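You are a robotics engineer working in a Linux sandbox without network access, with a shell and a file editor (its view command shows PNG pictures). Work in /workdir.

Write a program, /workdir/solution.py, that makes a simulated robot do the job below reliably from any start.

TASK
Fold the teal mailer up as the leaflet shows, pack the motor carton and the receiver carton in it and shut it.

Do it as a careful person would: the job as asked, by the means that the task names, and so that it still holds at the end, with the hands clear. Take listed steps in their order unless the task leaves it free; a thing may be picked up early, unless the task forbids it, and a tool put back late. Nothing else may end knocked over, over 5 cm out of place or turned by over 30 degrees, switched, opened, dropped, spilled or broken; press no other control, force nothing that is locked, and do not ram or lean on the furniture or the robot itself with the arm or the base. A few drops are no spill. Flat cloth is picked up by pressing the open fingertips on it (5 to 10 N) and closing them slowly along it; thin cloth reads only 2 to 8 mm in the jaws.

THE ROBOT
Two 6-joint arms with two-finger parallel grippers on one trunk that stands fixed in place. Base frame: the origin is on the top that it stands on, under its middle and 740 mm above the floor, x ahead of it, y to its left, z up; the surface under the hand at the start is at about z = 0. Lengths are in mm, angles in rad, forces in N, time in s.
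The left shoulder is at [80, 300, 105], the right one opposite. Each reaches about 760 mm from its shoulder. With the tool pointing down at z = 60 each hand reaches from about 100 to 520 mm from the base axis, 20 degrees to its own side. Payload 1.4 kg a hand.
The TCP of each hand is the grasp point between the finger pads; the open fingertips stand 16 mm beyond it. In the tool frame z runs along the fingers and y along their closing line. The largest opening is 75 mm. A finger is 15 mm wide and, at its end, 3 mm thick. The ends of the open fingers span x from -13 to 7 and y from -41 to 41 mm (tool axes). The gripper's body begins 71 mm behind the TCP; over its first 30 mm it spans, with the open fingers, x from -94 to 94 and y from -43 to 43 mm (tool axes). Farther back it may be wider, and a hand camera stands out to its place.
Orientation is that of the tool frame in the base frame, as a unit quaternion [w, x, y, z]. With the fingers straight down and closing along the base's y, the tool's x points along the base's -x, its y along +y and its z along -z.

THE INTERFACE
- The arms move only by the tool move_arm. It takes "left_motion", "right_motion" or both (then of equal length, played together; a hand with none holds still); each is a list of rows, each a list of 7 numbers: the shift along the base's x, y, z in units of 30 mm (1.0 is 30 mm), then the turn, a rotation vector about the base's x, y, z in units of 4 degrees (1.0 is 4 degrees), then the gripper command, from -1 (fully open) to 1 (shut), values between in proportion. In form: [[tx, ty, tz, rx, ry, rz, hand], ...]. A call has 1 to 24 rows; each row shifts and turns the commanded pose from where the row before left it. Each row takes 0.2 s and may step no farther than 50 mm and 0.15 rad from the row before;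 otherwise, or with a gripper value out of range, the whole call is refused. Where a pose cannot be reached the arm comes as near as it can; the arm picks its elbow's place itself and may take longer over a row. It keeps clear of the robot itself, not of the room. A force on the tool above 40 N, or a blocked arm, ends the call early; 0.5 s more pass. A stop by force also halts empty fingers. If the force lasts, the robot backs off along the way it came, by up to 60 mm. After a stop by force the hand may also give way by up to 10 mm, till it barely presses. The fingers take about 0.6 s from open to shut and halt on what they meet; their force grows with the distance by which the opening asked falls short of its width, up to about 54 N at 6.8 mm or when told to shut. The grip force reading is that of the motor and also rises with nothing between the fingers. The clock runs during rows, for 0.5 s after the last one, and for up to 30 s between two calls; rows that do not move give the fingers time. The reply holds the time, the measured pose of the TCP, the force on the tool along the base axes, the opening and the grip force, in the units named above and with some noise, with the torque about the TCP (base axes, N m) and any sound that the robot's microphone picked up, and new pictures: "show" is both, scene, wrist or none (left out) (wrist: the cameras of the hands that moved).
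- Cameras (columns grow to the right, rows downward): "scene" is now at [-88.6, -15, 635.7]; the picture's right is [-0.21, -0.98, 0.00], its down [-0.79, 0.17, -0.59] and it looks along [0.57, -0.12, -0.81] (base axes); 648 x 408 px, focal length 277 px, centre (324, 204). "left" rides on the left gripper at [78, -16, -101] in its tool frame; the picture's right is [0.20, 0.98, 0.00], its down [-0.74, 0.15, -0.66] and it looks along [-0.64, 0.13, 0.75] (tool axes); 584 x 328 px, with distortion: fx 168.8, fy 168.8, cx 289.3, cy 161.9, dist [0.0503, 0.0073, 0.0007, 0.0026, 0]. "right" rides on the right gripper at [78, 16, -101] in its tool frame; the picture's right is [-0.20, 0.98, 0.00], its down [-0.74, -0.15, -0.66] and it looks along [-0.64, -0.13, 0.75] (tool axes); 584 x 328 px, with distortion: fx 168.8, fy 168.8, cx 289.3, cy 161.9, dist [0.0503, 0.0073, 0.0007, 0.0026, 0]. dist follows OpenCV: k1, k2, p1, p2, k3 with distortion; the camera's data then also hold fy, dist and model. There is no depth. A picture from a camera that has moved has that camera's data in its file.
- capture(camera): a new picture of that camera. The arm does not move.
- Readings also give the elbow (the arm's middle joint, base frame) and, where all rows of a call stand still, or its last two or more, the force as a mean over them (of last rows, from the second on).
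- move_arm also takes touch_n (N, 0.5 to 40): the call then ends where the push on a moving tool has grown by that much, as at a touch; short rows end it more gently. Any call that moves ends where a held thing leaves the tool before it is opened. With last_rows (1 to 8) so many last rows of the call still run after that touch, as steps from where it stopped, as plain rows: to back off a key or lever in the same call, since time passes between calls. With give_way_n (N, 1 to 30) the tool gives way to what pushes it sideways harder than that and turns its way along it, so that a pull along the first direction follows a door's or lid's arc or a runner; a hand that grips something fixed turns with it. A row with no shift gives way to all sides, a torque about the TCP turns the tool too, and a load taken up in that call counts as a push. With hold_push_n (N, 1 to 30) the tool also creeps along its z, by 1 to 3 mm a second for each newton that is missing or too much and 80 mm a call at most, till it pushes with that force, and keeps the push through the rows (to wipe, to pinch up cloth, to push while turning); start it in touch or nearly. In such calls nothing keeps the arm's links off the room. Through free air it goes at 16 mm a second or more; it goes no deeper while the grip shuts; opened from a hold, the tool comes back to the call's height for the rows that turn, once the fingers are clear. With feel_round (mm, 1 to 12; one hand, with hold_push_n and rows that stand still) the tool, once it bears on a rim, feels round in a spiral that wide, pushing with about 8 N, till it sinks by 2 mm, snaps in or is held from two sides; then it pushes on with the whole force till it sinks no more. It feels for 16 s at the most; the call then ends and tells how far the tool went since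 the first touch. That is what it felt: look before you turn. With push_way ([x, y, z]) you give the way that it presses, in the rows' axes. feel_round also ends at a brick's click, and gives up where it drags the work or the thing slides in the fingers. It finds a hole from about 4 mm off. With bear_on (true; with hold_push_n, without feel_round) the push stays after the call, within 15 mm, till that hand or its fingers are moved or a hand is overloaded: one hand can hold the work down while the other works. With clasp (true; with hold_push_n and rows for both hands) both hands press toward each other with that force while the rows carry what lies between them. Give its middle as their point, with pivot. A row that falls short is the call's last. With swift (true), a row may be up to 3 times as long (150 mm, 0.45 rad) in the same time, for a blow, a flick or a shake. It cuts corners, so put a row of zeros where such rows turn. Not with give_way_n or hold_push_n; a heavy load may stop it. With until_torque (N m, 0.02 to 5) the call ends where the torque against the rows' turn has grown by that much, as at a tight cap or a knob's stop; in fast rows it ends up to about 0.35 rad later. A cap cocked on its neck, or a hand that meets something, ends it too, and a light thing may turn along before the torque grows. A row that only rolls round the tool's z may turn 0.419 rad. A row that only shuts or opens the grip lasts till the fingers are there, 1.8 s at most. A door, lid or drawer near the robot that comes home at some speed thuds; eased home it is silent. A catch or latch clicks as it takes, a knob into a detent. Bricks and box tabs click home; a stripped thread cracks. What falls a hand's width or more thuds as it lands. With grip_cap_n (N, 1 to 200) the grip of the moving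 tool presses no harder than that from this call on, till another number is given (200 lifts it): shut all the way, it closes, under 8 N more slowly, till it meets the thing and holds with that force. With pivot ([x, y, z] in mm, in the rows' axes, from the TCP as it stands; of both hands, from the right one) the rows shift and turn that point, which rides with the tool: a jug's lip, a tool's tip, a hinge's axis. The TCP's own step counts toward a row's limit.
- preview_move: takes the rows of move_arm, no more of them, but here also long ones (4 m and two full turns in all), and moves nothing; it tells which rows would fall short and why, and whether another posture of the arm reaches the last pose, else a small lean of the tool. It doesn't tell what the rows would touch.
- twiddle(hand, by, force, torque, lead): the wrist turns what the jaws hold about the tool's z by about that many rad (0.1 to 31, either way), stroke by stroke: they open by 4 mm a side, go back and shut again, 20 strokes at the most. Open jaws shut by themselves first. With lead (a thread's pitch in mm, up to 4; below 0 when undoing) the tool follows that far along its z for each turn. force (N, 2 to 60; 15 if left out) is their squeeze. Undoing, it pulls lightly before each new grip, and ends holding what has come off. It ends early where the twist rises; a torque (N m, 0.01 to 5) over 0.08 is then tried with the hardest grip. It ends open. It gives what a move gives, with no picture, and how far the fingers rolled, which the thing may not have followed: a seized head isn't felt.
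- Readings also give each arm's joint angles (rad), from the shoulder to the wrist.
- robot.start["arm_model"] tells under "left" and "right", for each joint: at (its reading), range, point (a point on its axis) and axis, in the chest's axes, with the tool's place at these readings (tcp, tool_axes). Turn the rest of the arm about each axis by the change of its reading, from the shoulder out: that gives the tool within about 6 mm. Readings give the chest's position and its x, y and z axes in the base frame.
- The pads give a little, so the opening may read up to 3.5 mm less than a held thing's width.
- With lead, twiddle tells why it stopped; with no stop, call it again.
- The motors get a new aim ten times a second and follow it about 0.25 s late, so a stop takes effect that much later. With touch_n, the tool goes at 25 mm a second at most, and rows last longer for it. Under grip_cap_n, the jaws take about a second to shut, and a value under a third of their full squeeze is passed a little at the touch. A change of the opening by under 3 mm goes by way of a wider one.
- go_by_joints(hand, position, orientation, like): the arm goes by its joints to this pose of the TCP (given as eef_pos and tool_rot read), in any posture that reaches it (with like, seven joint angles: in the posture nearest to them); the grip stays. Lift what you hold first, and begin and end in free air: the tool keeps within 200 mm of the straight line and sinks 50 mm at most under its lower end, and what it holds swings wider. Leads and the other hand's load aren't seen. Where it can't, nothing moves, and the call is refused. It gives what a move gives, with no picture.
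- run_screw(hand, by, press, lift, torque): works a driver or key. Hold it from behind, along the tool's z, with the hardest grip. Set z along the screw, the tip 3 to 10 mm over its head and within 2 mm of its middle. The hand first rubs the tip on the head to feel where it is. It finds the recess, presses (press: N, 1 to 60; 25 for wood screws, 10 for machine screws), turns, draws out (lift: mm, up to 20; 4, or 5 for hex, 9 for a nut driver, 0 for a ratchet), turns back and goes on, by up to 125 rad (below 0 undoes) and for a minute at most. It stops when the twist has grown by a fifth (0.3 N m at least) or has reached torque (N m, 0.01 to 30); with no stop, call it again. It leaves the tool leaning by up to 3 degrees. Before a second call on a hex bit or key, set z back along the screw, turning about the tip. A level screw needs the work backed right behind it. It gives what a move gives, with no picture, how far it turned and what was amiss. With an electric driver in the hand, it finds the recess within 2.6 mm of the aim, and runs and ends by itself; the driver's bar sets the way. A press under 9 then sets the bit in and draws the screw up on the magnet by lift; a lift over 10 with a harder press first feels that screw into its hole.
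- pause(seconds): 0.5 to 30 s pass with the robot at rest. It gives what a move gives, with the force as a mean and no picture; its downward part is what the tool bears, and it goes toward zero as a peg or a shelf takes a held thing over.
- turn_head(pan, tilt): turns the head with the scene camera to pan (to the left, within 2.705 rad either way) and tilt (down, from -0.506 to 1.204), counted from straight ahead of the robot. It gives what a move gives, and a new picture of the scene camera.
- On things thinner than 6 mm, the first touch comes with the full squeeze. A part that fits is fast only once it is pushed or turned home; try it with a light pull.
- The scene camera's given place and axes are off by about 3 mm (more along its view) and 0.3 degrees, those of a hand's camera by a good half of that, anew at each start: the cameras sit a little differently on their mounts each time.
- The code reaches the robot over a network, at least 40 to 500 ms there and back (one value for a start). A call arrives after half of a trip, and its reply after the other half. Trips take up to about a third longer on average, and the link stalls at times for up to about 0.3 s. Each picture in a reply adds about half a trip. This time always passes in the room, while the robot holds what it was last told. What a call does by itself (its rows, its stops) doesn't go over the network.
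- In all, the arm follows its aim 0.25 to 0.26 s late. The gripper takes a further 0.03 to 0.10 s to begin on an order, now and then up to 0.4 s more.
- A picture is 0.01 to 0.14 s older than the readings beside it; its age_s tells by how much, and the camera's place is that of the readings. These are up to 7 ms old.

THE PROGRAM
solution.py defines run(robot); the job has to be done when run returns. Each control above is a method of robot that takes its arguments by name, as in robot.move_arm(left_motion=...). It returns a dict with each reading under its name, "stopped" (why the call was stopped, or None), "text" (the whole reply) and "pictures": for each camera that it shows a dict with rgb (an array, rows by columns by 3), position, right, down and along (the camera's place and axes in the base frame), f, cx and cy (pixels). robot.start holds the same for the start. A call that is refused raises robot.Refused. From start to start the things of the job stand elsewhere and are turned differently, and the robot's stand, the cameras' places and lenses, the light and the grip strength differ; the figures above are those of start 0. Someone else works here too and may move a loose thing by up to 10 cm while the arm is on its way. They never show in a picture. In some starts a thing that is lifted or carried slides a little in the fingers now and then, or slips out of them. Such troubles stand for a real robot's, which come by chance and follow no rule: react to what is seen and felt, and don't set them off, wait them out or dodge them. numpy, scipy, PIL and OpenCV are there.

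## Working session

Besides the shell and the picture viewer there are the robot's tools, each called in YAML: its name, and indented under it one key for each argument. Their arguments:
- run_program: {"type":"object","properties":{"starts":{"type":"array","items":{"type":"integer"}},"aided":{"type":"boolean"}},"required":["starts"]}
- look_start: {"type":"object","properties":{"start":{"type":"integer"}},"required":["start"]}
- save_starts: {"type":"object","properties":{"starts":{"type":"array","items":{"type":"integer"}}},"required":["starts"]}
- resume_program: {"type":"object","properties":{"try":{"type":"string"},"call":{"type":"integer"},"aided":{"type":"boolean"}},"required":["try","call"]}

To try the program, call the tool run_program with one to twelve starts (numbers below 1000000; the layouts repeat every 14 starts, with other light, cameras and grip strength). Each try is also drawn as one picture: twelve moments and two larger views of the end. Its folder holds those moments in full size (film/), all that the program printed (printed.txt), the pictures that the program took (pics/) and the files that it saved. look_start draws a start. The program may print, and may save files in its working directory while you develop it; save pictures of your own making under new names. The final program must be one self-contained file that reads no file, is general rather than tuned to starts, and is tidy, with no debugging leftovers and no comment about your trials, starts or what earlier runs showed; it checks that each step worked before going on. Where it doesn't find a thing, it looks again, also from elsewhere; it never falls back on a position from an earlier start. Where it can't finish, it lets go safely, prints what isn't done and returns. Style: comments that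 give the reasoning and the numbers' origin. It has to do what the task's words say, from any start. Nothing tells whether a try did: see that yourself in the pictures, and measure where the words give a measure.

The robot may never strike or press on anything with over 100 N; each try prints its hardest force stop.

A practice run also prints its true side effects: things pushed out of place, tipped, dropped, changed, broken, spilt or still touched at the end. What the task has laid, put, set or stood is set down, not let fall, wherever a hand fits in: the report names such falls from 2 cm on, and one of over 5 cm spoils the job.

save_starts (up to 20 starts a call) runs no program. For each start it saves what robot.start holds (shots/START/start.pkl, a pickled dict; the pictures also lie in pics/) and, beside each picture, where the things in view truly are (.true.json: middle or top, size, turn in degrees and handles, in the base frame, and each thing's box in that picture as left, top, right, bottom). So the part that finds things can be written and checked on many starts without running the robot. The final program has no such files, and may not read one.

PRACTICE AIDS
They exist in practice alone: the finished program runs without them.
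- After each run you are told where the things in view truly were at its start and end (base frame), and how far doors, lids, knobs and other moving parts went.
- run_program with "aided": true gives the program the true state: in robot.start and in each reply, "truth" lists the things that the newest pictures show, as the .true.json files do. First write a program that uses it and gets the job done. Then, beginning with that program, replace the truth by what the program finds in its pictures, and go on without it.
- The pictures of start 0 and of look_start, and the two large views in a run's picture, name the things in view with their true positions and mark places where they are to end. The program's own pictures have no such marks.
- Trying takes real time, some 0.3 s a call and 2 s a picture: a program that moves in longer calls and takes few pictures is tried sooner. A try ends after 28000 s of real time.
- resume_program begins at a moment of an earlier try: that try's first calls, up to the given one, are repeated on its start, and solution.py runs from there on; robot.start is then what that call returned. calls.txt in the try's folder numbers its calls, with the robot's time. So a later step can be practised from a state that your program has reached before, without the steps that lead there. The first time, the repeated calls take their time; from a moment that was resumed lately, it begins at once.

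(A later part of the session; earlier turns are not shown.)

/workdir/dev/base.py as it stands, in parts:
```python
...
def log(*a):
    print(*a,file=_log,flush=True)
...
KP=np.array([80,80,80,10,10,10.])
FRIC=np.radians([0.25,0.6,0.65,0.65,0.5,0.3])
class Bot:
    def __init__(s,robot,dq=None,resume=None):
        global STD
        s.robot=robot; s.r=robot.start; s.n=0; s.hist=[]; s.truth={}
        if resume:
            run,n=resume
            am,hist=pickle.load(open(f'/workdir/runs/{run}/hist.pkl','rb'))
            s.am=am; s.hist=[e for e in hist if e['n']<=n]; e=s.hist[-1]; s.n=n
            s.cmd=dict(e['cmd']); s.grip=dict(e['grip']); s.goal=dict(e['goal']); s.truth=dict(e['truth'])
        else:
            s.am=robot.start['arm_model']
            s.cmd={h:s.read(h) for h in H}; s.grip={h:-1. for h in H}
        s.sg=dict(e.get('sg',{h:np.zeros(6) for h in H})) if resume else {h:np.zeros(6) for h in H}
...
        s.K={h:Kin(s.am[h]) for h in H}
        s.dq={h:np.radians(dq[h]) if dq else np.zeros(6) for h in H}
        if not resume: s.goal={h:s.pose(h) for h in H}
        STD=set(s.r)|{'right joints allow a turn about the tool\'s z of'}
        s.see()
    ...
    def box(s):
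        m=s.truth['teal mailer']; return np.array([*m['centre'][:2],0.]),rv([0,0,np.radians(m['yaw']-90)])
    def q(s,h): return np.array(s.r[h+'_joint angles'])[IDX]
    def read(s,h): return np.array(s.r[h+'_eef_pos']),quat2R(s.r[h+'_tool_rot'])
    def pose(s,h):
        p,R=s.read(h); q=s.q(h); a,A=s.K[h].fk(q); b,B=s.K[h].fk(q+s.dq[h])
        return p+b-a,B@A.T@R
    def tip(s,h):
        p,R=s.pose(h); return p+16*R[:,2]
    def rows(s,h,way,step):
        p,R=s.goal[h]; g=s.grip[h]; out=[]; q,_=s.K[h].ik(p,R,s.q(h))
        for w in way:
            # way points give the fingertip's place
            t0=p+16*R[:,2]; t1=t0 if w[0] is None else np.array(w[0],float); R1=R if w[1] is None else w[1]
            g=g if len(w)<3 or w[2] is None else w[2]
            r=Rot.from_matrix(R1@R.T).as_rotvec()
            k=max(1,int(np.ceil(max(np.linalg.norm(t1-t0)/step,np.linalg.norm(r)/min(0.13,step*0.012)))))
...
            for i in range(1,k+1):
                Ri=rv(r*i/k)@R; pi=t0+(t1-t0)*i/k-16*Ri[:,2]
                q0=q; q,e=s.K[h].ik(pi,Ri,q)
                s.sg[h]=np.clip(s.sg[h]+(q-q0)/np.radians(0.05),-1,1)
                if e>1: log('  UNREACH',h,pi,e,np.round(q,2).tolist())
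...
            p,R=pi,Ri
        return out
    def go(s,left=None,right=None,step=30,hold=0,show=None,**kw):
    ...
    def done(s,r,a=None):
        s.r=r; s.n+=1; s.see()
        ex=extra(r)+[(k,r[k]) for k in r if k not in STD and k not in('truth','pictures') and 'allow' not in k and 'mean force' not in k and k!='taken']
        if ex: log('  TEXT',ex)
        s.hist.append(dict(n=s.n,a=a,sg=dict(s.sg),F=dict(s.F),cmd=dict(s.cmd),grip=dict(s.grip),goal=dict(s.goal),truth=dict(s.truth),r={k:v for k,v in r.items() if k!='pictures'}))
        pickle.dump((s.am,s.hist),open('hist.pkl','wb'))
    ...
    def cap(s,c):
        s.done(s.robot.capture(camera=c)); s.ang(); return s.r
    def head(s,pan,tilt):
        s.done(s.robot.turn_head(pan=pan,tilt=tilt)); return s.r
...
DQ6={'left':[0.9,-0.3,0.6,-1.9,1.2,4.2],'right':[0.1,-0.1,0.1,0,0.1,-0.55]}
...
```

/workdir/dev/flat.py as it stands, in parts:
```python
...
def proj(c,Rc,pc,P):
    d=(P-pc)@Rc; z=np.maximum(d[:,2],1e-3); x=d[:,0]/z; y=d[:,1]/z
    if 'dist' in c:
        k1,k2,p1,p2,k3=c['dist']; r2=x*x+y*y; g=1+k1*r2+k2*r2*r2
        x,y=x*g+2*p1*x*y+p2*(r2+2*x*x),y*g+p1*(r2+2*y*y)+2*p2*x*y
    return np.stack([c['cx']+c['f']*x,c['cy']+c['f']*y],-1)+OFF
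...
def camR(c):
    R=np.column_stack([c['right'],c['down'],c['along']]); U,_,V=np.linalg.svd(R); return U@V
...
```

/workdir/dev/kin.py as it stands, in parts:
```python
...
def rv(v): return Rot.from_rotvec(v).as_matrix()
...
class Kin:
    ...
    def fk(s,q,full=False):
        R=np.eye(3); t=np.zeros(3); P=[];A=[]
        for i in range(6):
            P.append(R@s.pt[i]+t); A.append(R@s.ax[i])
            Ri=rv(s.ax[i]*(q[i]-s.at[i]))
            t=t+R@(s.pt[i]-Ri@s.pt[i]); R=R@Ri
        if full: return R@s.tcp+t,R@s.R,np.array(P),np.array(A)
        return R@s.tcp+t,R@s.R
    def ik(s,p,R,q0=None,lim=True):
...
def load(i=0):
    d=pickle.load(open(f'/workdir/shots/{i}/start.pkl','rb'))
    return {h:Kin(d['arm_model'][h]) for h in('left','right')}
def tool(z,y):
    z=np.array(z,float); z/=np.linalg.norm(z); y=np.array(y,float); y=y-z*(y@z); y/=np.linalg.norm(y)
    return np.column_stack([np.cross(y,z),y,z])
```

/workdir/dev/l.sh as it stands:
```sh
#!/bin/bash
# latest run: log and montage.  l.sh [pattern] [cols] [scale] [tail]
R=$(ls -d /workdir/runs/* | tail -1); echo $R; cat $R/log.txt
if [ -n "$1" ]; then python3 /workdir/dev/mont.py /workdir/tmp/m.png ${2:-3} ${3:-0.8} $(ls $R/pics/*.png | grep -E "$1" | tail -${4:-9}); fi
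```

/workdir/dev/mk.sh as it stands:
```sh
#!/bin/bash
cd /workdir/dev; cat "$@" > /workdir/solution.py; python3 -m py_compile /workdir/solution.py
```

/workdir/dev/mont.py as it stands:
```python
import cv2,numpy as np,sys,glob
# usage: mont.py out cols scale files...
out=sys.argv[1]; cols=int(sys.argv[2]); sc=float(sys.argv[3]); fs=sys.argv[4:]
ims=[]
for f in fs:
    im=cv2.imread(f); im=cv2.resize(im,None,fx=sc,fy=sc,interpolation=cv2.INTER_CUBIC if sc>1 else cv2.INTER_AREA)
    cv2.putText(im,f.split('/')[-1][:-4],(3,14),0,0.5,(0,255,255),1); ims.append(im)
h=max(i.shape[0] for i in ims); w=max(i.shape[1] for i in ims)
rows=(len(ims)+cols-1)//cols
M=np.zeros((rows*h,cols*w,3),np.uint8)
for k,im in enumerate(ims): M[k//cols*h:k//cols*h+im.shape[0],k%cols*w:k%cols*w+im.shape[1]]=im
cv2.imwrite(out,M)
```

```bash
cd /workdir/dev; python3 - <<'E'
s=open('base.py').read()
s=s.replace("""        s.K={h:Kin""","""        s.F=dict(e.get('F',{h:np.zeros(3) for h in H})) if resume else {h:np.zeros(3) for h in H}
        s.K={h:Kin""")
s=s.replace("""            for i in range(1,k+1):
""","""            F0=s.F[h]; F1=F0 if len(w)<4 or w[3] is None else np.array(w[3],float); s.F[h]=F1
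            k=max(k,int(np.ceil(np.linalg.norm(F1-F0)/4)))
            for i in range(1,k+1):
""")
s=s.replace("""                out.append((s.K[h].fk(q-s.dq[h]+s.sg[h]*FRIC),g,(pi,Ri)))""","""                _,_,Pj,A=s.K[h].fk(q,True); tau=np.cross(A,pi+14*Ri[:,2]-Pj)/1000@(F0+(F1-F0)*i/k)
                out.append((s.K[h].fk(q-s.dq[h]+s.sg[h]*FRIC+tau/KP),g,(pi,Ri)))""")
s=s.replace("sg=dict(s.sg),","sg=dict(s.sg),F=dict(s.F),")
open('base.py','w').write(s)
E
cat > e4.py <<'E'
def run(robot):
    b=Bot(robot,DQ6,('017_start6',17))
    o,B=b.box(); P=lambda x,y,z:o+B@[x,y,z]; T=lambda z,y:B@tool(z,y)
    b.go(left=[(P(0,30,25),None),(P(10,40,25),T([0,-0.45,-1],[1,0.6,0])),(P(10,40,8),None),(P(10,40,3),None),(None,None,None,[0,0,-10])],step=15,hold=1,show='wrist')
    w=20; g=1-2*w/75
    def RR(t): a=np.radians(t); return T([0,np.sin(a),-np.cos(a)],[0,1,0])
    def Q(x,y,z,t,F=(0,0,0)): return (P(x,y,z)+w/2*RR(t)[:,1],RR(t),g,B@F)
    lf=lambda:log('   lower finger',B.T@(b.tip('right')-w/2*b.pose('right')[1][:,1]-o))
    X=75; E=-124.3
    for name,t0,t1 in (('20',20,20),('roll',20,50),('35',35,35),('10',10,10)):
        log(name); o,B=b.box()
        b.go(right=Q(X,E-12,30,t0))
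        b.go(right=[Q(X,E-12,8,t0),Q(X,E-8,0,t0,(0,0,-.5))],step=5,hold=1); lf()
        b.go(right=[Q(X,E,0,t0,(0,1,-.5)),Q(X,E,0,t0,(0,5,-.5))],step=4,hold=1,show='wrist'); lf()
        if t1!=t0: b.go(right=Q(X,E+1,2,t1,(0,5,0)),step=10,hold=1,show='wrist'); lf()
        b.go(right=Q(X,E+1,9,t1,(0,4,1)),step=30,hold=1,show='wrist'); lf()
        b.go(right=[Q(X,E-12,10,t1),Q(X,E-12,30,t1)],step=10,hold=1,show='wrist')
E
./mk.sh kin.py base.py e4.py
```

```text
(no output)
```

resume_program:
  try: "017_start6"
  call: 17
  aided: true

```text
start 6: the program ran to its end; ended at 85 s after 22 calls; force stops 0; side effects: spares box is still touched; picture: runs/019_start6/film.png
truly, at the start (base frame, mm): teal mailer middle [261.0, -83.0, 2.0], turned 99.0 degrees; motor carton middle [277.0, -357.0, 10.0], turned -53.0 degrees; teal mailer inside top [257.0, -84.0, 3.0], turned 99.0 degrees; receiver carton middle [250.0, 218.0, 9.0], turned -4.0 degrees; teal mailer left inner wall middle [288.0, -262.0, 2.0], turned to -0.0 degrees (shut 90.0, open 0.0); teal mailer left front ear middle [353.0, -171.0, 2.0], turned to -0.0 degrees (shut 90.0, open 0.0); teal mailer left wall top middle [283.0, -229.0, 2.0], turned to -0.0 degrees (shut 90.0, open 0.0); teal mailer left outer wall middle [278.0, -196.0, 2.0], turned to -0.0 degrees (shut 90.0, open 0.0); teal mailer left back ear middle [199.0, -195.0, 2.0], turned to 0.0 degrees (shut 90.0, open 0.0); teal mailer front wall middle [339.0, -71.0, 2.0], turned to 0.0 degrees (shut 90.0, open 0.0); teal mailer right inner wall middle [233.0, 96.0, 2.0], turned to -0.0 degrees (shut 90.0, open 0.0); teal mailer right front ear middle [322.0, 29.0, 2.0], turned to -0.0 degrees (shut 90.0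, open 0.0); teal mailer right wall top middle [238.0, 63.0, 2.0], turned to -0.0 degrees (shut 90.0, open 0.0); teal mailer left lid wing middle [120.0, -200.0, 2.0], turned to 0.0 degrees (shut 90.0, open 0.0); teal mailer back wall middle [182.0, -95.0, 2.0], turned to -0.0 degrees (shut 90.0, open 0.0); teal mailer right outer wall middle [243.0, 30.0, 2.0], turned to -0.0 degrees (shut 90.0, open 0.0)
truly, at the end (base frame, mm): teal mailer middle [261.0, -83.0, 2.0], turned 100.0 degrees; motor carton middle [350.0, -449.0, 10.0], turned -53.0 degrees; teal mailer inside top [257.0, -83.0, 3.0], turned 100.0 degrees; receiver carton middle [250.0, 218.0, 9.0], turned -4.0 degrees; teal mailer left front ear middle [355.0, -169.0, 2.0], turned to 0.2 degrees (shut 90.0, open 0.0); teal mailer right outer wall middle [242.0, 30.0, 2.0], turned to 0.0 degrees (shut 90.0, open 0.0); teal mailer left outer wall middle [280.0, -195.0, 2.0], turned to -0.0 degrees (shut 90.0, open 0.0); teal mailer right front ear middle [321.0, 30.0, 2.0], turned to 0.0 degrees (shut 90.0, open 0.0); teal mailer left wall top middle [286.0, -228.0, 2.0], turned to -0.0 degrees (shut 90.0, open 0.0); teal mailer front wall middle [339.0, -69.0, 2.0], turned to 0.0 degrees (shut 90.0, open 0.0); teal mailer right wall top middle [237.0, 63.0, 2.0], turned to -0.0 degrees (shut 90.0, open 0.0); teal mailer right back ear middle [167.0, 4.0, 2.0], turned to 0.0 degrees (shut 90.0, open 0.0); teal mailer left inner wall middle [292.0, -261.0, 2.0], turned to -0.0 degrees (shut 90.0, open 0.0); teal mailer back wall middle [183.0, -96.0, 2.0], turned to 0.0 degrees (shut 90.0, open 0.0); teal mailer right inner wall middle [231.0, 96.0, 2.0], turned to -0.0 degrees (shut 90.0, open 0.0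); teal mailer left back ear middle [201.0, -196.0, 2.0], turned to 0.0 degrees (shut 90.0, open 0.0)
truly, parts that move: teal mailer left inner wall turns from 90 (shut) to 0 (open) degrees: -0 at the start, -0 to -0 on the way, -0 at the end; teal mailer left front ear turns from 90 (shut) to 0 (open) degrees: -0 at the start, -0 to 9.4 on the way, 0.2 at the end; teal mailer left wall top turns from 90 (shut) to 0 (open) degrees: -0 at the start, -0 to -0 on the way, -0 at the end; teal mailer left outer wall turns from 90 (shut) to 0 (open) degrees: -0 at the start, -0 to -0 on the way, -0 at the end; teal mailer left back ear turns from 90 (shut) to 0 (open) degrees: 0 at the start, 0 to 0 on the way, 0 at the end; teal mailer front wall turns from 90 (shut) to 0 (open) degrees: 0 at the start, 0 to 0 on the way, 0 at the end; teal mailer right inner wall turns from 90 (shut) to 0 (open) degrees: -0 at the start, -0 to -0 on the way, -0 at the end; teal mailer right front ear turns from 90 (shut) to 0 (open) degrees: -0 at the start, -0 to -0 on the way, 0 at the end
```

```bash
cd /workdir/dev; ./l.sh
```

```text
/workdir/runs/019_start6
#18 l tip [10.3 42.8  3.6] err [0.3 2.8 0.6] F [ 0.3  0.4 10.5] w 0.0
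     [261.0, -83.0, 2.0] 99.0 0 
20
#19 r tip [  74.5 -125.5   31. ] err [-0.5  1.4 -2.5] F [ 0.1  0.8 -2.1] w 20.1
#20 r tip [  74.4 -124.3    3.7] err [-0.6 -1.4  0.3] F [ 0.  -0.5  1.1] w 20.1
   lower finger [  74.5 -133.7    0.3]
#21 r tip [  73.9 -112.9    4.6] err [-1.1  2.   1.2] F [ 0.3 -4.7  1.4] w 20.7
     [261.0, -83.0, 2.0] 99.0 0 
   lower finger [  73.9 -122.2    1. ]
#22 r tip [  72.3 -100.5   16.9] err [-2.7 13.4  4.4] F [-0.3 -0.9 -0.9] w 20.1
     [261.0, -83.0, 2.0] 99.0 0 Rfe=0.2
   lower finger [  72.3 -109.7   12.9]
#23 r tip [  75.1 -123.7   33. ] err [ 0.1  3.2 -0.5] F [-0.   0.9  0. ] w 20.1
     [261.0, -83.0, 2.0] 99.0 0 Rfe=0.2
roll
#24 r tip [  75.2 -123.8   33.1] err [ 0.2  3.1 -0.4] F [0.  0.8 0.1] w 20.1
#25 r tip [  73.4 -119.7    4. ] err [-1.6  3.2  0.6] F [0.4 0.9 0.5] w 20.1
   lower finger [  73.4 -129.     0.4]
#26 r tip [  73.4 -112.3    4.9] err [-1.6  2.6  1.4] F [ 0.2 -4.4  0.9] w 20.7
     [261.0, -83.0, 2.0] 99.0 0 
   lower finger [  73.4 -121.6    1.3]
#27 r tip [  73.  -114.9   12.1] err [-2.   2.   2.4] F [-0.4 -4.4  0.1] w 20.4
     [261.0, -83.0, 2.0] 99.0 0 Rfe=2.7
   lower finger [  72.9 -121.3    4.4]
#28 r tip [  73.5 -114.4   17.7] err [-1.5  2.4  1. ] F [-0.3 -3.3 -0.8] w 20.4
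     [261.0, -83.0, 2.0] 99.0 0 Rfe=9.4
   lower finger [  73.4 -120.8    9.9]
#29 r tip [  74.6 -130.6   37.1] err [-0.4 -0.7 -0.5] F [-0.2 -0.4  0.2] w 20.1
     [261.0, -83.0, 2.0] 99.0 0 
35
#30 r tip [  75.1 -128.    33.4] err [ 0.1  0.1 -2.3] F [ 0.1  0.3 -0.5] w 20.1
#31 r tip [  75.7 -123.7    7. ] err [0.7 0.5 1.3] F [0.  0.  0.7] w 20.1
   lower finger [  75.7 -131.8    1.3]
#32 r tip [  75.6 -112.8    8.9] err [0.6 3.3 3.2] F [ 0.4 -4.5  1.3] w 20.4
     [261.0, -83.0, 2.0] 99.0 0 
   lower finger [  75.6 -120.9    3.1]
#33 r tip [  72.  -103.6   20.4] err [-3.  11.5  5.7] F [-0.3 -1.2 -0.1] w 20.1
     [261.0, -83.0, 2.0] 99.0 0 
   lower finger [  71.9 -111.4   14.2]
#34 r tip [  75.6 -129.1   34.1] err [ 0.6 -1.  -1.6] F [-0.1 -0.3  0.3] w 20.1
     [261.0, -83.0, 2.0] 99.0 0 
10
#35 r tip [  73.4 -127.    31. ] err [-1.6 -0.6 -0.8] F [-0.3 -0.1 -0.2] w 20.1
#36 r tip [  75.3 -124.2    1.7] err [ 0.3 -1.7 -0.1] F [ 0.2 -0.3  0.7] w 20.1
   lower finger [  75.3 -134.    -0. ]
#37 r tip [  73.7 -112.5    2.3] err [0.7 3.2 0.6] F [ 0.  -4.3  0.1] w 20.7
     [261.0, -83.0, 2.0] 100.0 0 
   lower finger [  75.7 -121.     0.5]
#38 r tip [  73.7 -112.3    9.3] err [ 0.6  2.5 -1.4] F [-0.2 -3.4 -2.2] w 20.4
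     [261.0, -83.0, 2.0] 100.0 0 Rfe=8.2
   lower finger [  75.6 -120.8    7.5]
#39 r tip [  73.  -128.    29.3] err [ 0.2 -0.3 -2.5] F [-0.1  0.2 -1. ] w 20.1
     [261.0, -83.0, 2.0] 100.0 0 Rfe=0.2
```

```bash
cd /workdir; python3 - <<'E'
import cv2,numpy as np
def br(f,box,s):
    im=cv2.imread(f)[box[1]:box[3],box[0]:box[2]].astype(float)/255
    return cv2.resize((im**0.5*255).astype(np.uint8),None,fx=s,fy=s,interpolation=cv2.INTER_CUBIC)
a=br('shots/6/pics/000_right.png',(120,110,460,328),2)
b=br('runs/017_start6/pics/034_right.png',(370,0,584,145),3)
c=br('start0/pics/000_scene.png',(60,60,205,205),3)
d=br('runs/017_start6/pics/040_right.png',(340,0,584,145),3)
M=np.zeros((880,1420,3),np.uint8)
M[:a.shape[0],:a.shape[1]]=a; M[:b.shape[0],700:700+b.shape[1]]=b; M[440:440+c.shape[0],:c.shape[1]]=c; M[440:440+d.shape[0],680:680+d.shape[1]]=d
cv2.imwrite('tmp/m.png',M)
E
```

```text
(no output)
```

View /workdir/tmp/m.png

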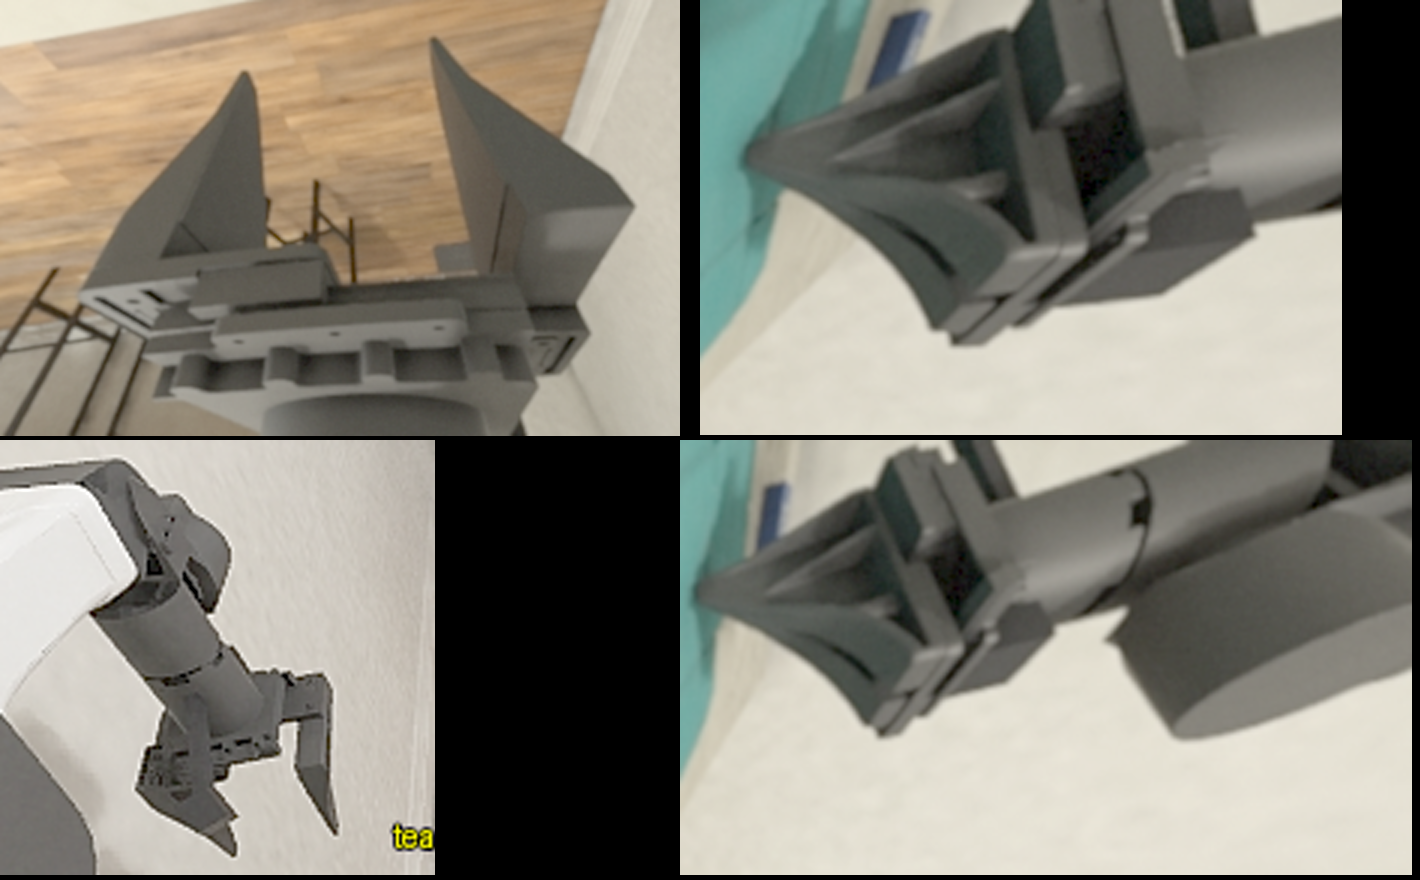

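```bash
cd /workdir/dev; cat > e3.py <<'E'
def run(robot):
    b=Bot(robot,DQ6)
    out=[]
    def snap(n):
        r=b.cap('left'); c=r['pictures']['left']
        p,R=b.read('left'); p2,R2=b.pose('left'); dR=R2@R.T
        c=dict(c,position=p2+dR@(c['position']-p),right=dR@c['right'],down=dR@c['down'],along=dR@c['along'])
        out.append((n,c,b.pose('right'),r['right_width'])); pickle.dump(out,open('grip.pkl','wb'))
    Z=np.array([0.66,0.75,-0.05]); Z/=np.linalg.norm(Z)
    L=rv([0,0,-0.72])@rv([0,-0.35,0])@tool([0,0,-1],[0,1,0])
    b.go(right=([400,-150,90],tool([0.66,0.5,-0.6],[-0.7,0.7,0]),-1))
    b.go(left=([450,100,160],L))
    R0=tool(Z,[0,0,1])
    b.go(right=([390,60,75],R0,-1),left=([440,-70,160],L))
    for roll,g in ((0,-1),(0,1),(-90,1),(-90,-1)):
        b.go(right=([390,60,75 if roll==0 else 110],rv(Z*np.radians(roll))@R0,g),hold=3); snap((g,roll))
    b.go(left=([380,-130,150],L))
    b.go(right=([390,60,75],R0,-1),hold=2); snap(0)
E
cat > t.py <<'E'
from kin import *
K=load(6)
Z=np.array([0.66,0.75,-0.05]); Z/=np.linalg.norm(Z)
L=rv([0,0,-0.72])@rv([0,-0.35,0])@tool([0,0,-1],[0,1,0])
R0=tool(Z,[0,0,1])
for h,p,R in (('left',[440,-70,160],L),('left',[380,-130,150],L),('right',[390,60,75],R0),('right',[390,60,110],rv(Z*-1.57)@R0),('right',[390,60,110],rv(Z*1.57)@R0)):
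    p=np.array(p)-16*R[:,2]; q,e=K[h].ik(p,R); print(h,q.round(2),round(e,1),'cam',(p+R@[78,0,-101]).round(),'wrist',K[h].fk(q,True)[2][3:].round().tolist())
E
python3 t.py
```

```text
left [0.77 1.05 0.1  1.54 1.59 0.05] 29.1 cam [355.   5. 243.] wrist [[379.0, -12.0, 394.0], [428.0, -60.0, 345.0], [415.0, -46.0, 296.0]]
left [0.94 0.9  0.43 1.36 1.65 0.21] 25.8 cam [295. -55. 233.] wrist [[326.0, -64.0, 384.0], [366.0, -119.0, 335.0], [356.0, -101.0, 286.0]]
right [ 0.67  0.56  2.51 -1.45  1.4   1.56] 0.0 cam [254.  24.  81.] wrist [[245.0, -152.0, 88.0], [304.0, -105.0, 124.0], [326.0, -79.0, 82.0]]
right [ 0.82  0.21  2.49 -1.08  1.54 -0.  ] 0.0 cam [310. -31.  38.] wrist [[221.0, -129.0, 167.0], [273.0, -74.0, 203.0], [294.0, -49.0, 161.0]]
right [ 0.74  0.7   2.53 -1.54  1.41  2.06] 174.0 cam [315. -25. 194.] wrist [[228.0, -147.0, 57.0], [287.0, -94.0, 86.0], [305.0, -70.0, 43.0]]
```

```bash
cd /workdir/dev; cat > t.py <<'E'
from kin import *
K=load(6)
Z=np.array([0.5,0.86,-0.15]); Z/=np.linalg.norm(Z)
L=rv([0,0,-0.55])@rv([0,-0.35,0])@tool([0,0,-1],[0,1,0])
R0=tool(Z,[0,0,1])
for h,p,R in (('left',[400,30,160],L),('left',[370,-10,160],L),('right',[340,150,65],R0),('right',[340,150,95],rv(Z*-1.57)@R0)):
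    p=np.array(p)-16*R[:,2]; q,e=K[h].ik(p,R); print(h,q.round(2),round(e,1),'cam',(p+R@[78,0,-101]).round(),'wrist',K[h].fk(q,True)[2][3:].round().tolist())
E
python3 t.py
sed -i 's/Z=np.array(\[0.66,0.75,-0.05\])/Z=np.array([0.5,0.86,-0.15])/; s/-0.72/-0.55/; s/\[450,100,160\]/[400,200,165]/; s/b.go(right=(\[390,60,75\],R0,-1),left=(\[440,-70,160\],L))/b.go(right=([340,150,65],R0,-1)); b.go(left=[([430,120,165],L),([400,30,160],L)])/; s/\[390,60,75 if roll==0 else 110\]/[340,150,65 if roll==0 else 95]/; s/\[380,-130,150\]/[370,-10,160]/; s/\[390,60,75\]/[340,150,65]/' e3.py; cat e3.py; ./mk.sh kin.py base.py e3.py
```

```text
left [0.68 0.51 0.98 1.31 1.61 0.12] 0.0 cam [303.  89. 243.] wrist [[362.0, 57.0, 416.0], [411.0, 18.0, 360.0], [392.0, 35.0, 313.0]]
left [0.8  0.54 0.93 1.33 1.65 0.23] 0.0 cam [273.  49. 243.] wrist [[335.0, 19.0, 416.0], [378.0, -26.0, 360.0], [362.0, -5.0, 313.0]]
right [ 0.87  0.58  2.32 -1.17  1.4   1.55] 0.0 cam [214.  89.  82.] wrist [[240.0, -84.0, 103.0], [291.0, -23.0, 131.0], [305.0, 2.0, 87.0]]
right [ 1.    0.33  2.27 -0.88  1.53 -0.01] 0.0 cam [276.  40.  35.] wrist [[213.0, -62.0, 177.0], [256.0, 5.0, 205.0], [270.0, 30.0, 160.0]]
def run(robot):
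    b=Bot(robot,DQ6)
    out=[]
    def snap(n):
        r=b.cap('left'); c=r['pictures']['left']
        p,R=b.read('left'); p2,R2=b.pose('left'); dR=R2@R.T
        c=dict(c,position=p2+dR@(c['position']-p),right=dR@c['right'],down=dR@c['down'],along=dR@c['along'])
        out.append((n,c,b.pose('right'),r['right_width'])); pickle.dump(out,open('grip.pkl','wb'))
    Z=np.array([0.5,0.86,-0.15]); Z/=np.linalg.norm(Z)
    L=rv([0,0,-0.55])@rv([0,-0.35,0])@tool([0,0,-1],[0,1,0])
    b.go(right=([400,-150,90],tool([0.66,0.5,-0.6],[-0.7,0.7,0]),-1))
    b.go(left=([400,200,165],L))
    R0=tool(Z,[0,0,1])
    b.go(right=([340,150,65],R0,-1)); b.go(left=[([430,120,165],L),([400,30,160],L)])
    for roll,g in ((0,-1),(0,1),(-90,1),(-90,-1)):
        b.go(right=([340,150,65 if roll==0 else 95],rv(Z*np.radians(roll))@R0,g),hold=3); snap((g,roll))
    b.go(left=([370,-10,160],L))
    b.go(right=([340,150,65],R0,-1),hold=2); snap(0)
```

run_program:
  starts: [6]
  aided: true

```text
start 6: the program crashed; ended at 14 s after 6 calls; force stops 0; side effects: none; picture: runs/020_start6/film.png
truly, at the start (base frame, mm): teal mailer middle [261.0, -83.0, 2.0], turned 99.0 degrees; motor carton middle [277.0, -357.0, 10.0], turned -53.0 degrees; teal mailer inside top [257.0, -84.0, 3.0], turned 99.0 degrees; receiver carton middle [250.0, 218.0, 9.0], turned -4.0 degrees; teal mailer left inner wall middle [288.0, -262.0, 2.0], turned to -0.0 degrees (shut 90.0, open 0.0); teal mailer left front ear middle [353.0, -171.0, 2.0], turned to -0.0 degrees (shut 90.0, open 0.0); teal mailer left wall top middle [283.0, -229.0, 2.0], turned to -0.0 degrees (shut 90.0, open 0.0); teal mailer left outer wall middle [278.0, -196.0, 2.0], turned to -0.0 degrees (shut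 90.0, open 0.0); teal mailer left back ear middle [199.0, -195.0, 2.0], turned to 0.0 degrees (shut 90.0, open 0.0); teal mailer front wall middle [339.0, -71.0, 2.0], turned to 0.0 degrees (shut 90.0, open 0.0); teal mailer right inner wall middle [233.0, 96.0, 2.0], turned to -0.0 degrees (shut 90.0, open 0.0); teal mailer right front ear middle [322.0, 29.0, 2.0], turned to -0.0 degrees (shut 90.0, open 0.0); teal mailer right wall top middle [238.0, 63.0, 2.0], turned to -0.0 degrees (shut 90.0, open 0.0); teal mailer left lid wing middle [120.0, -200.0, 2.0], turned to 0.0 degrees (shut 90.0, open 0.0); teal mailer back wall middle [182.0, -95.0, 2.0], turned to -0.0 degrees (shut 90.0, open 0.0); teal mailer right outer wall middle [243.0, 30.0, 2.0], turned to -0.0 degrees (shut 90.0, open 0.0)
truly, at the end (base frame, mm): teal mailer middle [261.0, -83.0, 2.0], turned 99.0 degrees; receiver carton middle [250.0, 218.0, 9.0], turned -4.0 degrees; teal mailer right inner wall middle [233.0, 96.0, 2.0], turned to -0.0 degrees (shut 90.0, open 0.0); teal mailer right front ear middle [322.0, 29.0, 2.0], turned to -0.0 degrees (shut 90.0, open 0.0); teal mailer right wall top middle [238.0, 63.0, 2.0], turned to -0.0 degrees (shut 90.0, open 0.0); teal mailer right outer wall middle [243.0, 30.0, 2.0], turned to -0.0 degrees (shut 90.0, open 0.0); teal mailer front wall middle [339.0, -71.0, 2.0], turned to 0.0 degrees (shut 90.0, open 0.0); teal mailer right back ear middle [168.0, 5.0, 2.0], turned to 0.0 degrees (shut 90.0, open 0.0); teal mailer left front ear middle [353.0, -171.0, 2.0], turned to -0.0 degrees (shut 90.0, open 0.0); teal mailer back wall middle [182.0, -95.0, 2.0], turned to -0.0 degrees (shut 90.0, open 0.0); teal mailer right lid wing middle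 [91.0, -14.0, 2.0], turned to 0.0 degrees (shut 90.0, open 0.0); teal mailer left outer wall middle [278.0, -196.0, 2.0], turned to -0.0 degrees (shut 90.0, open 0.0); teal mailer left wall top middle [283.0, -229.0, 2.0], turned to -0.0 degrees (shut 90.0, open 0.0); teal mailer lid middle [105.0, -107.0, 2.0], turned to -0.0 degrees (shut 90.0, open 0.0); teal mailer left back ear middle [199.0, -195.0, 2.0], turned to 0.0 degrees (shut 90.0, open 0.0); teal mailer left inner wall middle [288.0, -262.0, 2.0], turned to -0.0 degrees (shut 90.0, open 0.0)
truly, parts that move: teal mailer left inner wall turns from 90 (shut) to 0 (open) degrees: -0 at the start, -0 to -0 on the way, -0 at the end; teal mailer left front ear turns from 90 (shut) to 0 (open) degrees: -0 at the start, -0 to -0 on the way, -0 at the end; teal mailer left wall top turns from 90 (shut) to 0 (open) degrees: -0 at the start, -0 to -0 on the way, -0 at the end; teal mailer left outer wall turns from 90 (shut) to 0 (open) degrees: -0 at the start, -0 to -0 on the way, -0 at the end; teal mailer left back ear turns from 90 (shut) to 0 (open) degrees: 0 at the start, 0 to 0 on the way, 0 at the end; teal mailer front wall turns from 90 (shut) to 0 (open) degrees: 0 at the start, 0 to 0 on the way, 0 at the end; teal mailer right inner wall turns from 90 (shut) to 0 (open) degrees: -0 at the start, -0 to -0 on the way, -0 at the end; teal mailer right front ear turns from 90 (shut) to 0 (open) degrees: -0 at the start, -0 to -0 on the way, -0 at the end
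Traceback (most recent call last):
  File "solution.py", line 169, in run
    b.go(right=([340,150,65 if roll==0 else 95],rv(Z*np.radians(roll))@R0,g),hold=3); snap((g,roll))
                                                                                      ~~~~^^^^^^^^^^
  File "solution.py", line 159, in snap
    p,R=b.read('left'); p2,R2=b.pose('left'); dR=R2@R.T
        ~~~~~~^^^^^^^^
  File "solution.py", line 77, in read
    def read(s,h): return np.array(s.r[h+'_eef_pos']),quat2R(s.r[h+'_tool_rot'])
                                   ~~~^^^^^^^^^^^^^^
KeyError: 'left_eef_pos'
```

```bash
cd /workdir/dev; ./l.sh; cat > t.py <<'E'
import pickle,glob,cv2,numpy as np
from flat import *
R=sorted(glob.glob('/workdir/runs/*'))[-1]
out=pickle.load(open(R+'/grip.pkl','rb')); ims=[]
for n,c,(p,Rt),w in out:
    u=0 if abs(Rt[2,1])>0.7 else 1
    s=2.6
    zz,uu=np.meshgrid(np.arange(-230,30,1/s),np.arange(-100,100,1/s))
    P=p+zz.reshape(-1,1)*Rt[:,2]+uu.reshape(-1,1)*Rt[:,u]
    q=proj(c,camR(c),np.array(c['position']),P).reshape(*zz.shape,2).astype(np.float32)
    im=cv2.remap(c['rgb'][...,::-1].copy(),q[...,0],q[...,1],cv2.INTER_CUBIC); im=((im/255)**0.55*255).astype(np.uint8)
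    ov=im.copy()
    for z in range(-220,30,20): x=int((z+230)*s); cv2.line(ov,(x,0),(x,999),(0,255,255) if z else (0,0,255),1); cv2.putText(im,str(z),(x-12,12),0,0.35,(0,0,255),1); cv2.putText(ov,str(z),(x-12,12),0,0.35,(0,0,255),1)
    for v in range(-80,100,20): y=int((v+100)*s); cv2.line(ov,(0,y),(999,y),(0,255,255) if v else (0,0,255),1); cv2.putText(im,'xy'[u]+str(v),(0,y),0,0.35,(0,0,255),1); cv2.putText(ov,'xy'[u]+str(v),(0,y),0,0.35,(0,0,255),1)
    ims.append(cv2.addWeighted(im,0.7,ov,0.3,0)); print(n,w,(Rt.T@(c['position']-p)).round())
cv2.imwrite('/workdir/tmp/m.png',np.vstack([np.hstack(ims[:2]),np.hstack(ims[2:4])]))
E
python3 t.py
```

```text
/workdir/runs/020_start6
#1 r tip [125.4 -88.   89.2] err [-1.4 -0.  -0.8] F [-0.3 -0.2  0.1] w 75.1
#2 l tip [180.4 258.5 163. ] err [-1.1  0.7 -2. ] F [-0.  -0.1 -0.7] w 75.1
#3 r tip [112.4 218.5  68.1] err [-2.1  0.8  3.1] F [ 0.6  1.2 -0. ] w 75.1
#4 l tip [153.9  90.8 163.2] err [-1.1  1.   3.2] F [-0.5  0.4  1.2] w 75.1
#5 r tip [112.4 218.9  68.6] err [-2.   1.2  3.6] F [ 0.7  1.4 -0.1] w 75.1
     [261.0, -83.0, 2.0] 99.0 0 Traceback (most recent call last):
  File "/workdir/dev/t.py", line 4, in <module>
    out=pickle.load(open(R+'/grip.pkl','rb')); ims=[]
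                    ~~~~^^^^^^^^^^^^^^^^^^^^
FileNotFoundError: [Errno 2] No such file or directory: '/workdir/runs/020_start6/grip.pkl'
```

View /workdir/tmp/m.png

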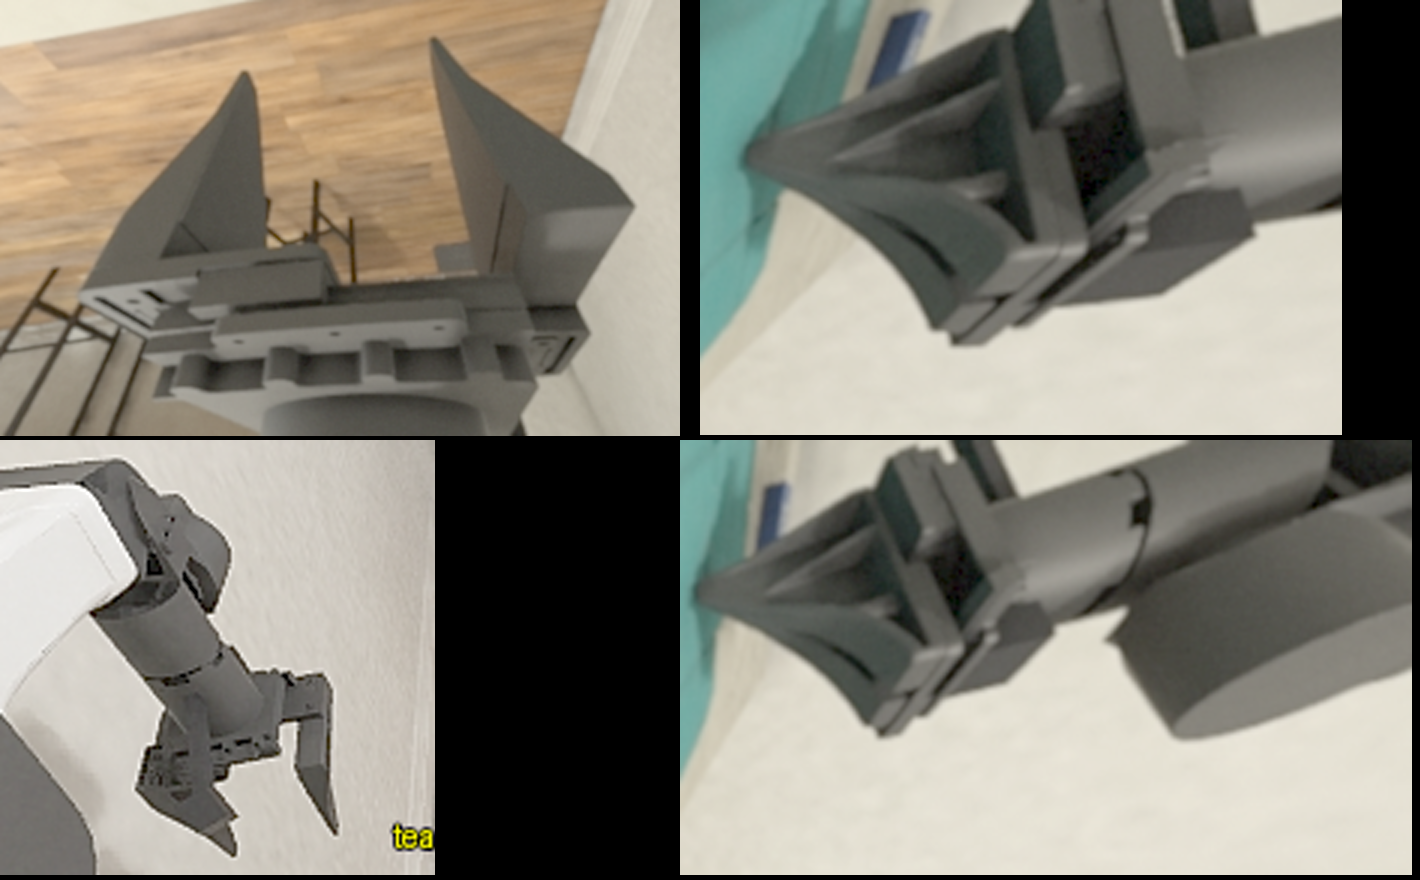

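```bash
cd /workdir/dev; sed -i 's/s.r=r; s.n+=1; s.see()/s.r=r={**s.r,**r}; s.n+=1; s.see()/' base.py; ./mk.sh kin.py base.py e3.py
```

```text
(no output)
```

resume_program:
  try: "020_start6"
  call: 1
  aided: true

```text
start 6: the program ran to its end; ended at 32 s after 15 calls; force stops 0; side effects: none; picture: runs/021_start6/film.png
truly, at the start (base frame, mm): teal mailer middle [261.0, -83.0, 2.0], turned 99.0 degrees; motor carton middle [277.0, -357.0, 10.0], turned -53.0 degrees; teal mailer inside top [257.0, -84.0, 3.0], turned 99.0 degrees; receiver carton middle [250.0, 218.0, 9.0], turned -4.0 degrees; teal mailer left inner wall middle [288.0, -262.0, 2.0], turned to -0.0 degrees (shut 90.0, open 0.0); teal mailer left front ear middle [353.0, -171.0, 2.0], turned to -0.0 degrees (shut 90.0, open 0.0); teal mailer left wall top middle [283.0, -229.0, 2.0], turned to -0.0 degrees (shut 90.0, open 0.0); teal mailer left outer wall middle [278.0, -196.0, 2.0], turned to -0.0 degrees (shut 90.0, open 0.0); teal mailer left back ear middle [199.0, -195.0, 2.0], turned to 0.0 degrees (shut 90.0, open 0.0); teal mailer front wall middle [339.0, -71.0, 2.0], turned to 0.0 degrees (shut 90.0, open 0.0); teal mailer right inner wall middle [233.0, 96.0, 2.0], turned to -0.0 degrees (shut 90.0, open 0.0); teal mailer right front ear middle [322.0, 29.0, 2.0], turned to -0.0 degrees (shut 90.0, open 0.0); teal mailer right wall top middle [238.0, 63.0, 2.0], turned to -0.0 degrees (shut 90.0, open 0.0); teal mailer left lid wing middle [120.0, -200.0, 2.0], turned to 0.0 degrees (shut 90.0, open 0.0); teal mailer back wall middle [182.0, -95.0, 2.0], turned to -0.0 degrees (shut 90.0, open 0.0); teal mailer right outer wall middle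 [243.0, 30.0, 2.0], turned to -0.0 degrees (shut 90.0, open 0.0)
truly, at the end (base frame, mm): teal mailer middle [261.0, -83.0, 2.0], turned 99.0 degrees; motor carton middle [277.0, -357.0, 10.0], turned -53.0 degrees; receiver carton middle [250.0, 218.0, 9.0], turned -4.0 degrees; teal mailer right inner wall middle [233.0, 96.0, 2.0], turned to -0.0 degrees (shut 90.0, open 0.0); teal mailer right front ear middle [322.0, 29.0, 2.0], turned to -0.0 degrees (shut 90.0, open 0.0); teal mailer right wall top middle [238.0, 63.0, 2.0], turned to -0.0 degrees (shut 90.0, open 0.0); teal mailer right outer wall middle [243.0, 30.0, 2.0], turned to -0.0 degrees (shut 90.0, open 0.0); teal mailer front wall middle [339.0, -71.0, 2.0], turned to 0.0 degrees (shut 90.0, open 0.0); teal mailer right back ear middle [168.0, 5.0, 2.0], turned to 0.0 degrees (shut 90.0, open 0.0); teal mailer left front ear middle [353.0, -171.0, 2.0], turned to -0.0 degrees (shut 90.0, open 0.0); teal mailer back wall middle [182.0, -95.0, 2.0], turned to -0.0 degrees (shut 90.0, open 0.0); teal mailer left outer wall middle [278.0, -196.0, 2.0], turned to -0.0 degrees (shut 90.0, open 0.0); teal mailer right lid wing middle [91.0, -14.0, 2.0], turned to 0.0 degrees (shut 90.0, open 0.0); teal mailer left wall top middle [283.0, -229.0, 2.0], turned to -0.0 degrees (shut 90.0, open 0.0); teal mailer left back ear middle [199.0, -195.0, 2.0], turned to 0.0 degrees (shut 90.0, open 0.0); teal mailer left inner wall middle [288.0, -262.0, 2.0], turned to -0.0 degrees (shut 90.0, open 0.0)
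truly, parts that move: teal mailer left inner wall turns from 90 (shut) to 0 (open) degrees: -0 at the start, -0 to -0 on the way, -0 at the end; teal mailer left front ear turns from 90 (shut) to 0 (open) degrees: -0 at the start, -0 to -0 on the way, -0 at the end; teal mailer left wall top turns from 90 (shut) to 0 (open) degrees: -0 at the start, -0 to -0 on the way, -0 at the end; teal mailer left outer wall turns from 90 (shut) to 0 (open) degrees: -0 at the start, -0 to -0 on the way, -0 at the end; teal mailer left back ear turns from 90 (shut) to 0 (open) degrees: 0 at the start, 0 to 0 on the way, 0 at the end; teal mailer front wall turns from 90 (shut) to 0 (open) degrees: 0 at the start, 0 to 0 on the way, 0 at the end; teal mailer right inner wall turns from 90 (shut) to 0 (open) degrees: -0 at the start, -0 to -0 on the way, -0 at the end; teal mailer right front ear turns from 90 (shut) to 0 (open) degrees: -0 at the start, -0 to -0 on the way, -0 at the end
```

```bash
cd /workdir/dev; ./l.sh | tail -12; python3 t.py
```

```text
#7 r tip [115.4 220.3  71.2] err [0.9 2.5 6.2] F [ 4.6  6.6 -0.8] w 0.0
     [261.0, -83.0, 2.0] 99.0 0 
#9 r tip [111.7 220.9  93.9] err [-2.7  3.1 -1.1] F [ 1.5  2.5 -0.1] w 0.0
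     [261.0, -83.0, 2.0] 99.0 0 
#11 r tip [112.4 220.5  94.1] err [-2.1  2.7 -0.9] F [ 1.8  2.5 -0.1] w 75.1
     [261.0, -83.0, 2.0] 99.0 0 
  TEXT [('left hand out of reach, approached as far as the arm can', 'row 2 (row 2: the arm would meet the other arm; short by 6.0 mm and 0.0 rad)')]
#13 l tip [128.2  67.6 160.6] err [ 9.1 12.5  0.6] F [1.  2.  0.2] w 75.1
  TEXT [('left hand out of reach, approached as far as the arm can', 'row 2 (row 2: the arm would meet the other arm; short by 6.0 mm and 0.0 rad)')]
#14 r tip [113.8 218.8  67.1] err [-0.7  1.   2.1] F [ 3.3  4.7 -0.8] w 75.1
  TEXT [('left hand out of reach, approached as far as the arm can', 'row 2 (row 2: the arm would meet the other arm; short by 6.0 mm and 0.0 rad)')]
     [261.0, -83.0, 2.0] 99.0 0 
(-1, 0) 75.1 [ -3. 160. -95.]
(1, 0) 0.0 [ -3. 160. -95.]
(1, -90) 0.0 [-137.   -2.  -92.]
(-1, -90) 75.1 [-137.   -2.  -92.]
0 75.1 [   2.  158. -136.]
```

View /workdir/tmp/m.png

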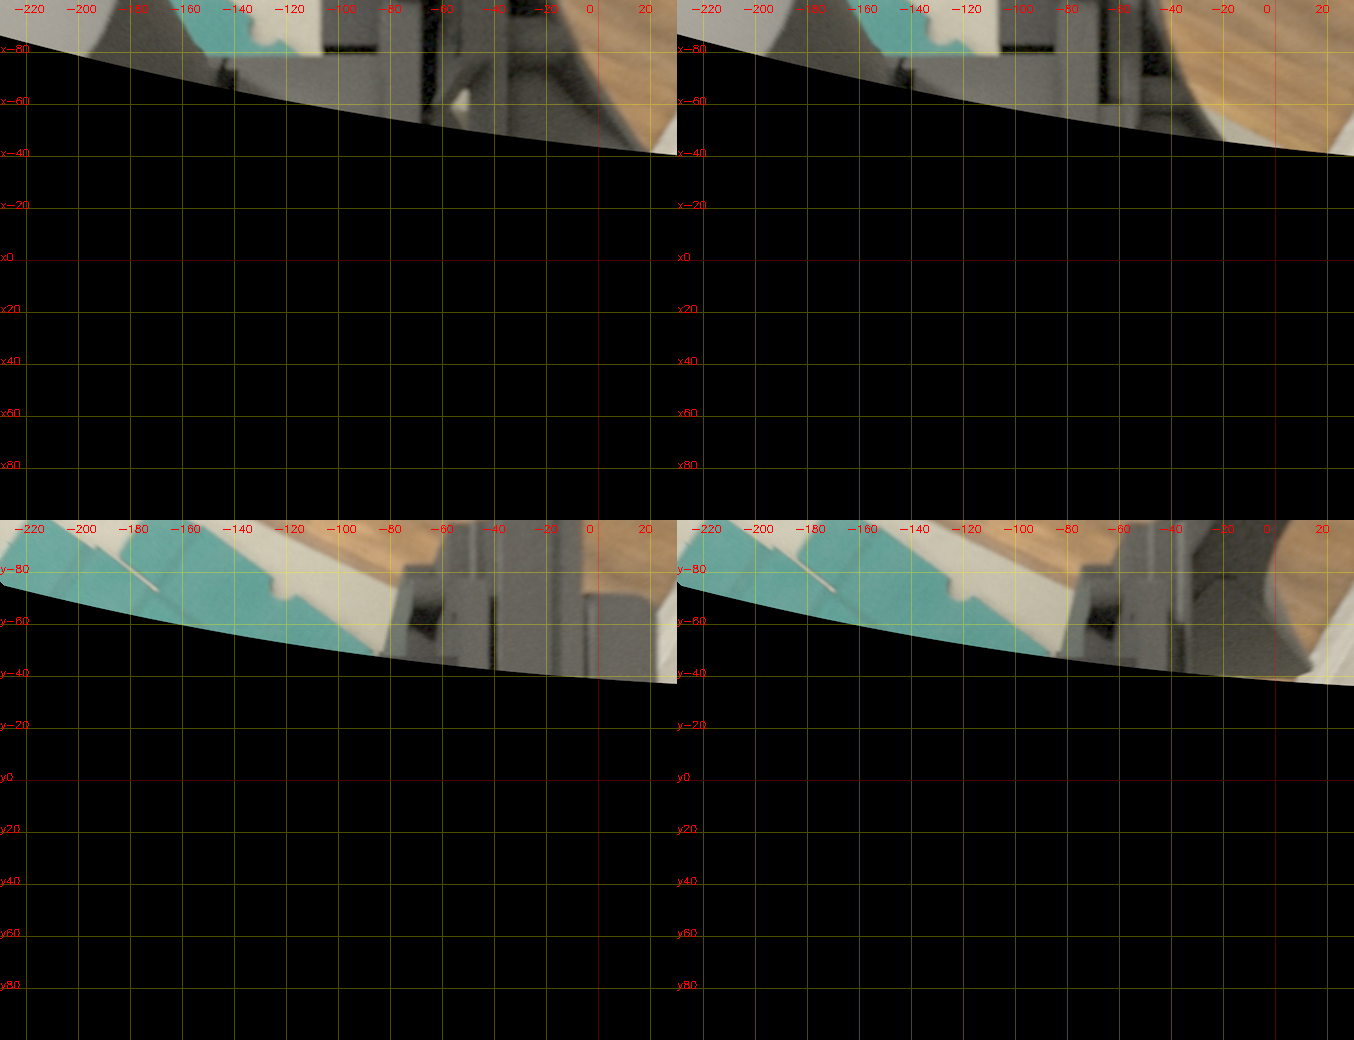

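```bash
cd /workdir/dev; cat > e3.py <<'E'
def run(robot):
    b=Bot(robot,DQ6)
    out=[]
    b.head(0,0.55)
    def snap(n):
        r=b.cap('scene'); c=r['pictures']['scene']
        out.append((n,c,b.pose('right'),r['right_width'],b.q('right'))); pickle.dump(out,open('grip.pkl','wb'))
    Z=np.array([0,1,0.]); V=np.array([0.85,0,-0.52])
    b.go(right=([400,-200,250],tool([0.7,0.4,-0.5],[-0.5,0.85,0]),-1))
    b.go(right=([300,50,450],tool([0.5,0.85,0],[-0.85,0.5,0]),-1))
    for y,g in ((-V,-1),(-V,1),(np.cross(V,Z),1),(np.cross(V,Z),-1)):
        y=y if y[0]<0 else -y
        b.go(right=([130,110,490],tool(Z,y),g),hold=3); snap(g)
E
./mk.sh kin.py base.py e3.py; sed -i 's/for n,c,(p,Rt),w in out:/for n,c,(p,Rt),w,qq in out:/; s/u=0 if abs(Rt\[2,1\])>0.7 else 1/u=0 if abs(Rt[:,1]@c["along"])>0.7 else 1/; s/np.arange(-230,30,1\/s)/np.arange(-260,30,1\/s)/; s/range(-220,30,20): x=int((z+230)/range(-240,30,20): x=int((z+260)/' t.py
```

```text
(no output)
```

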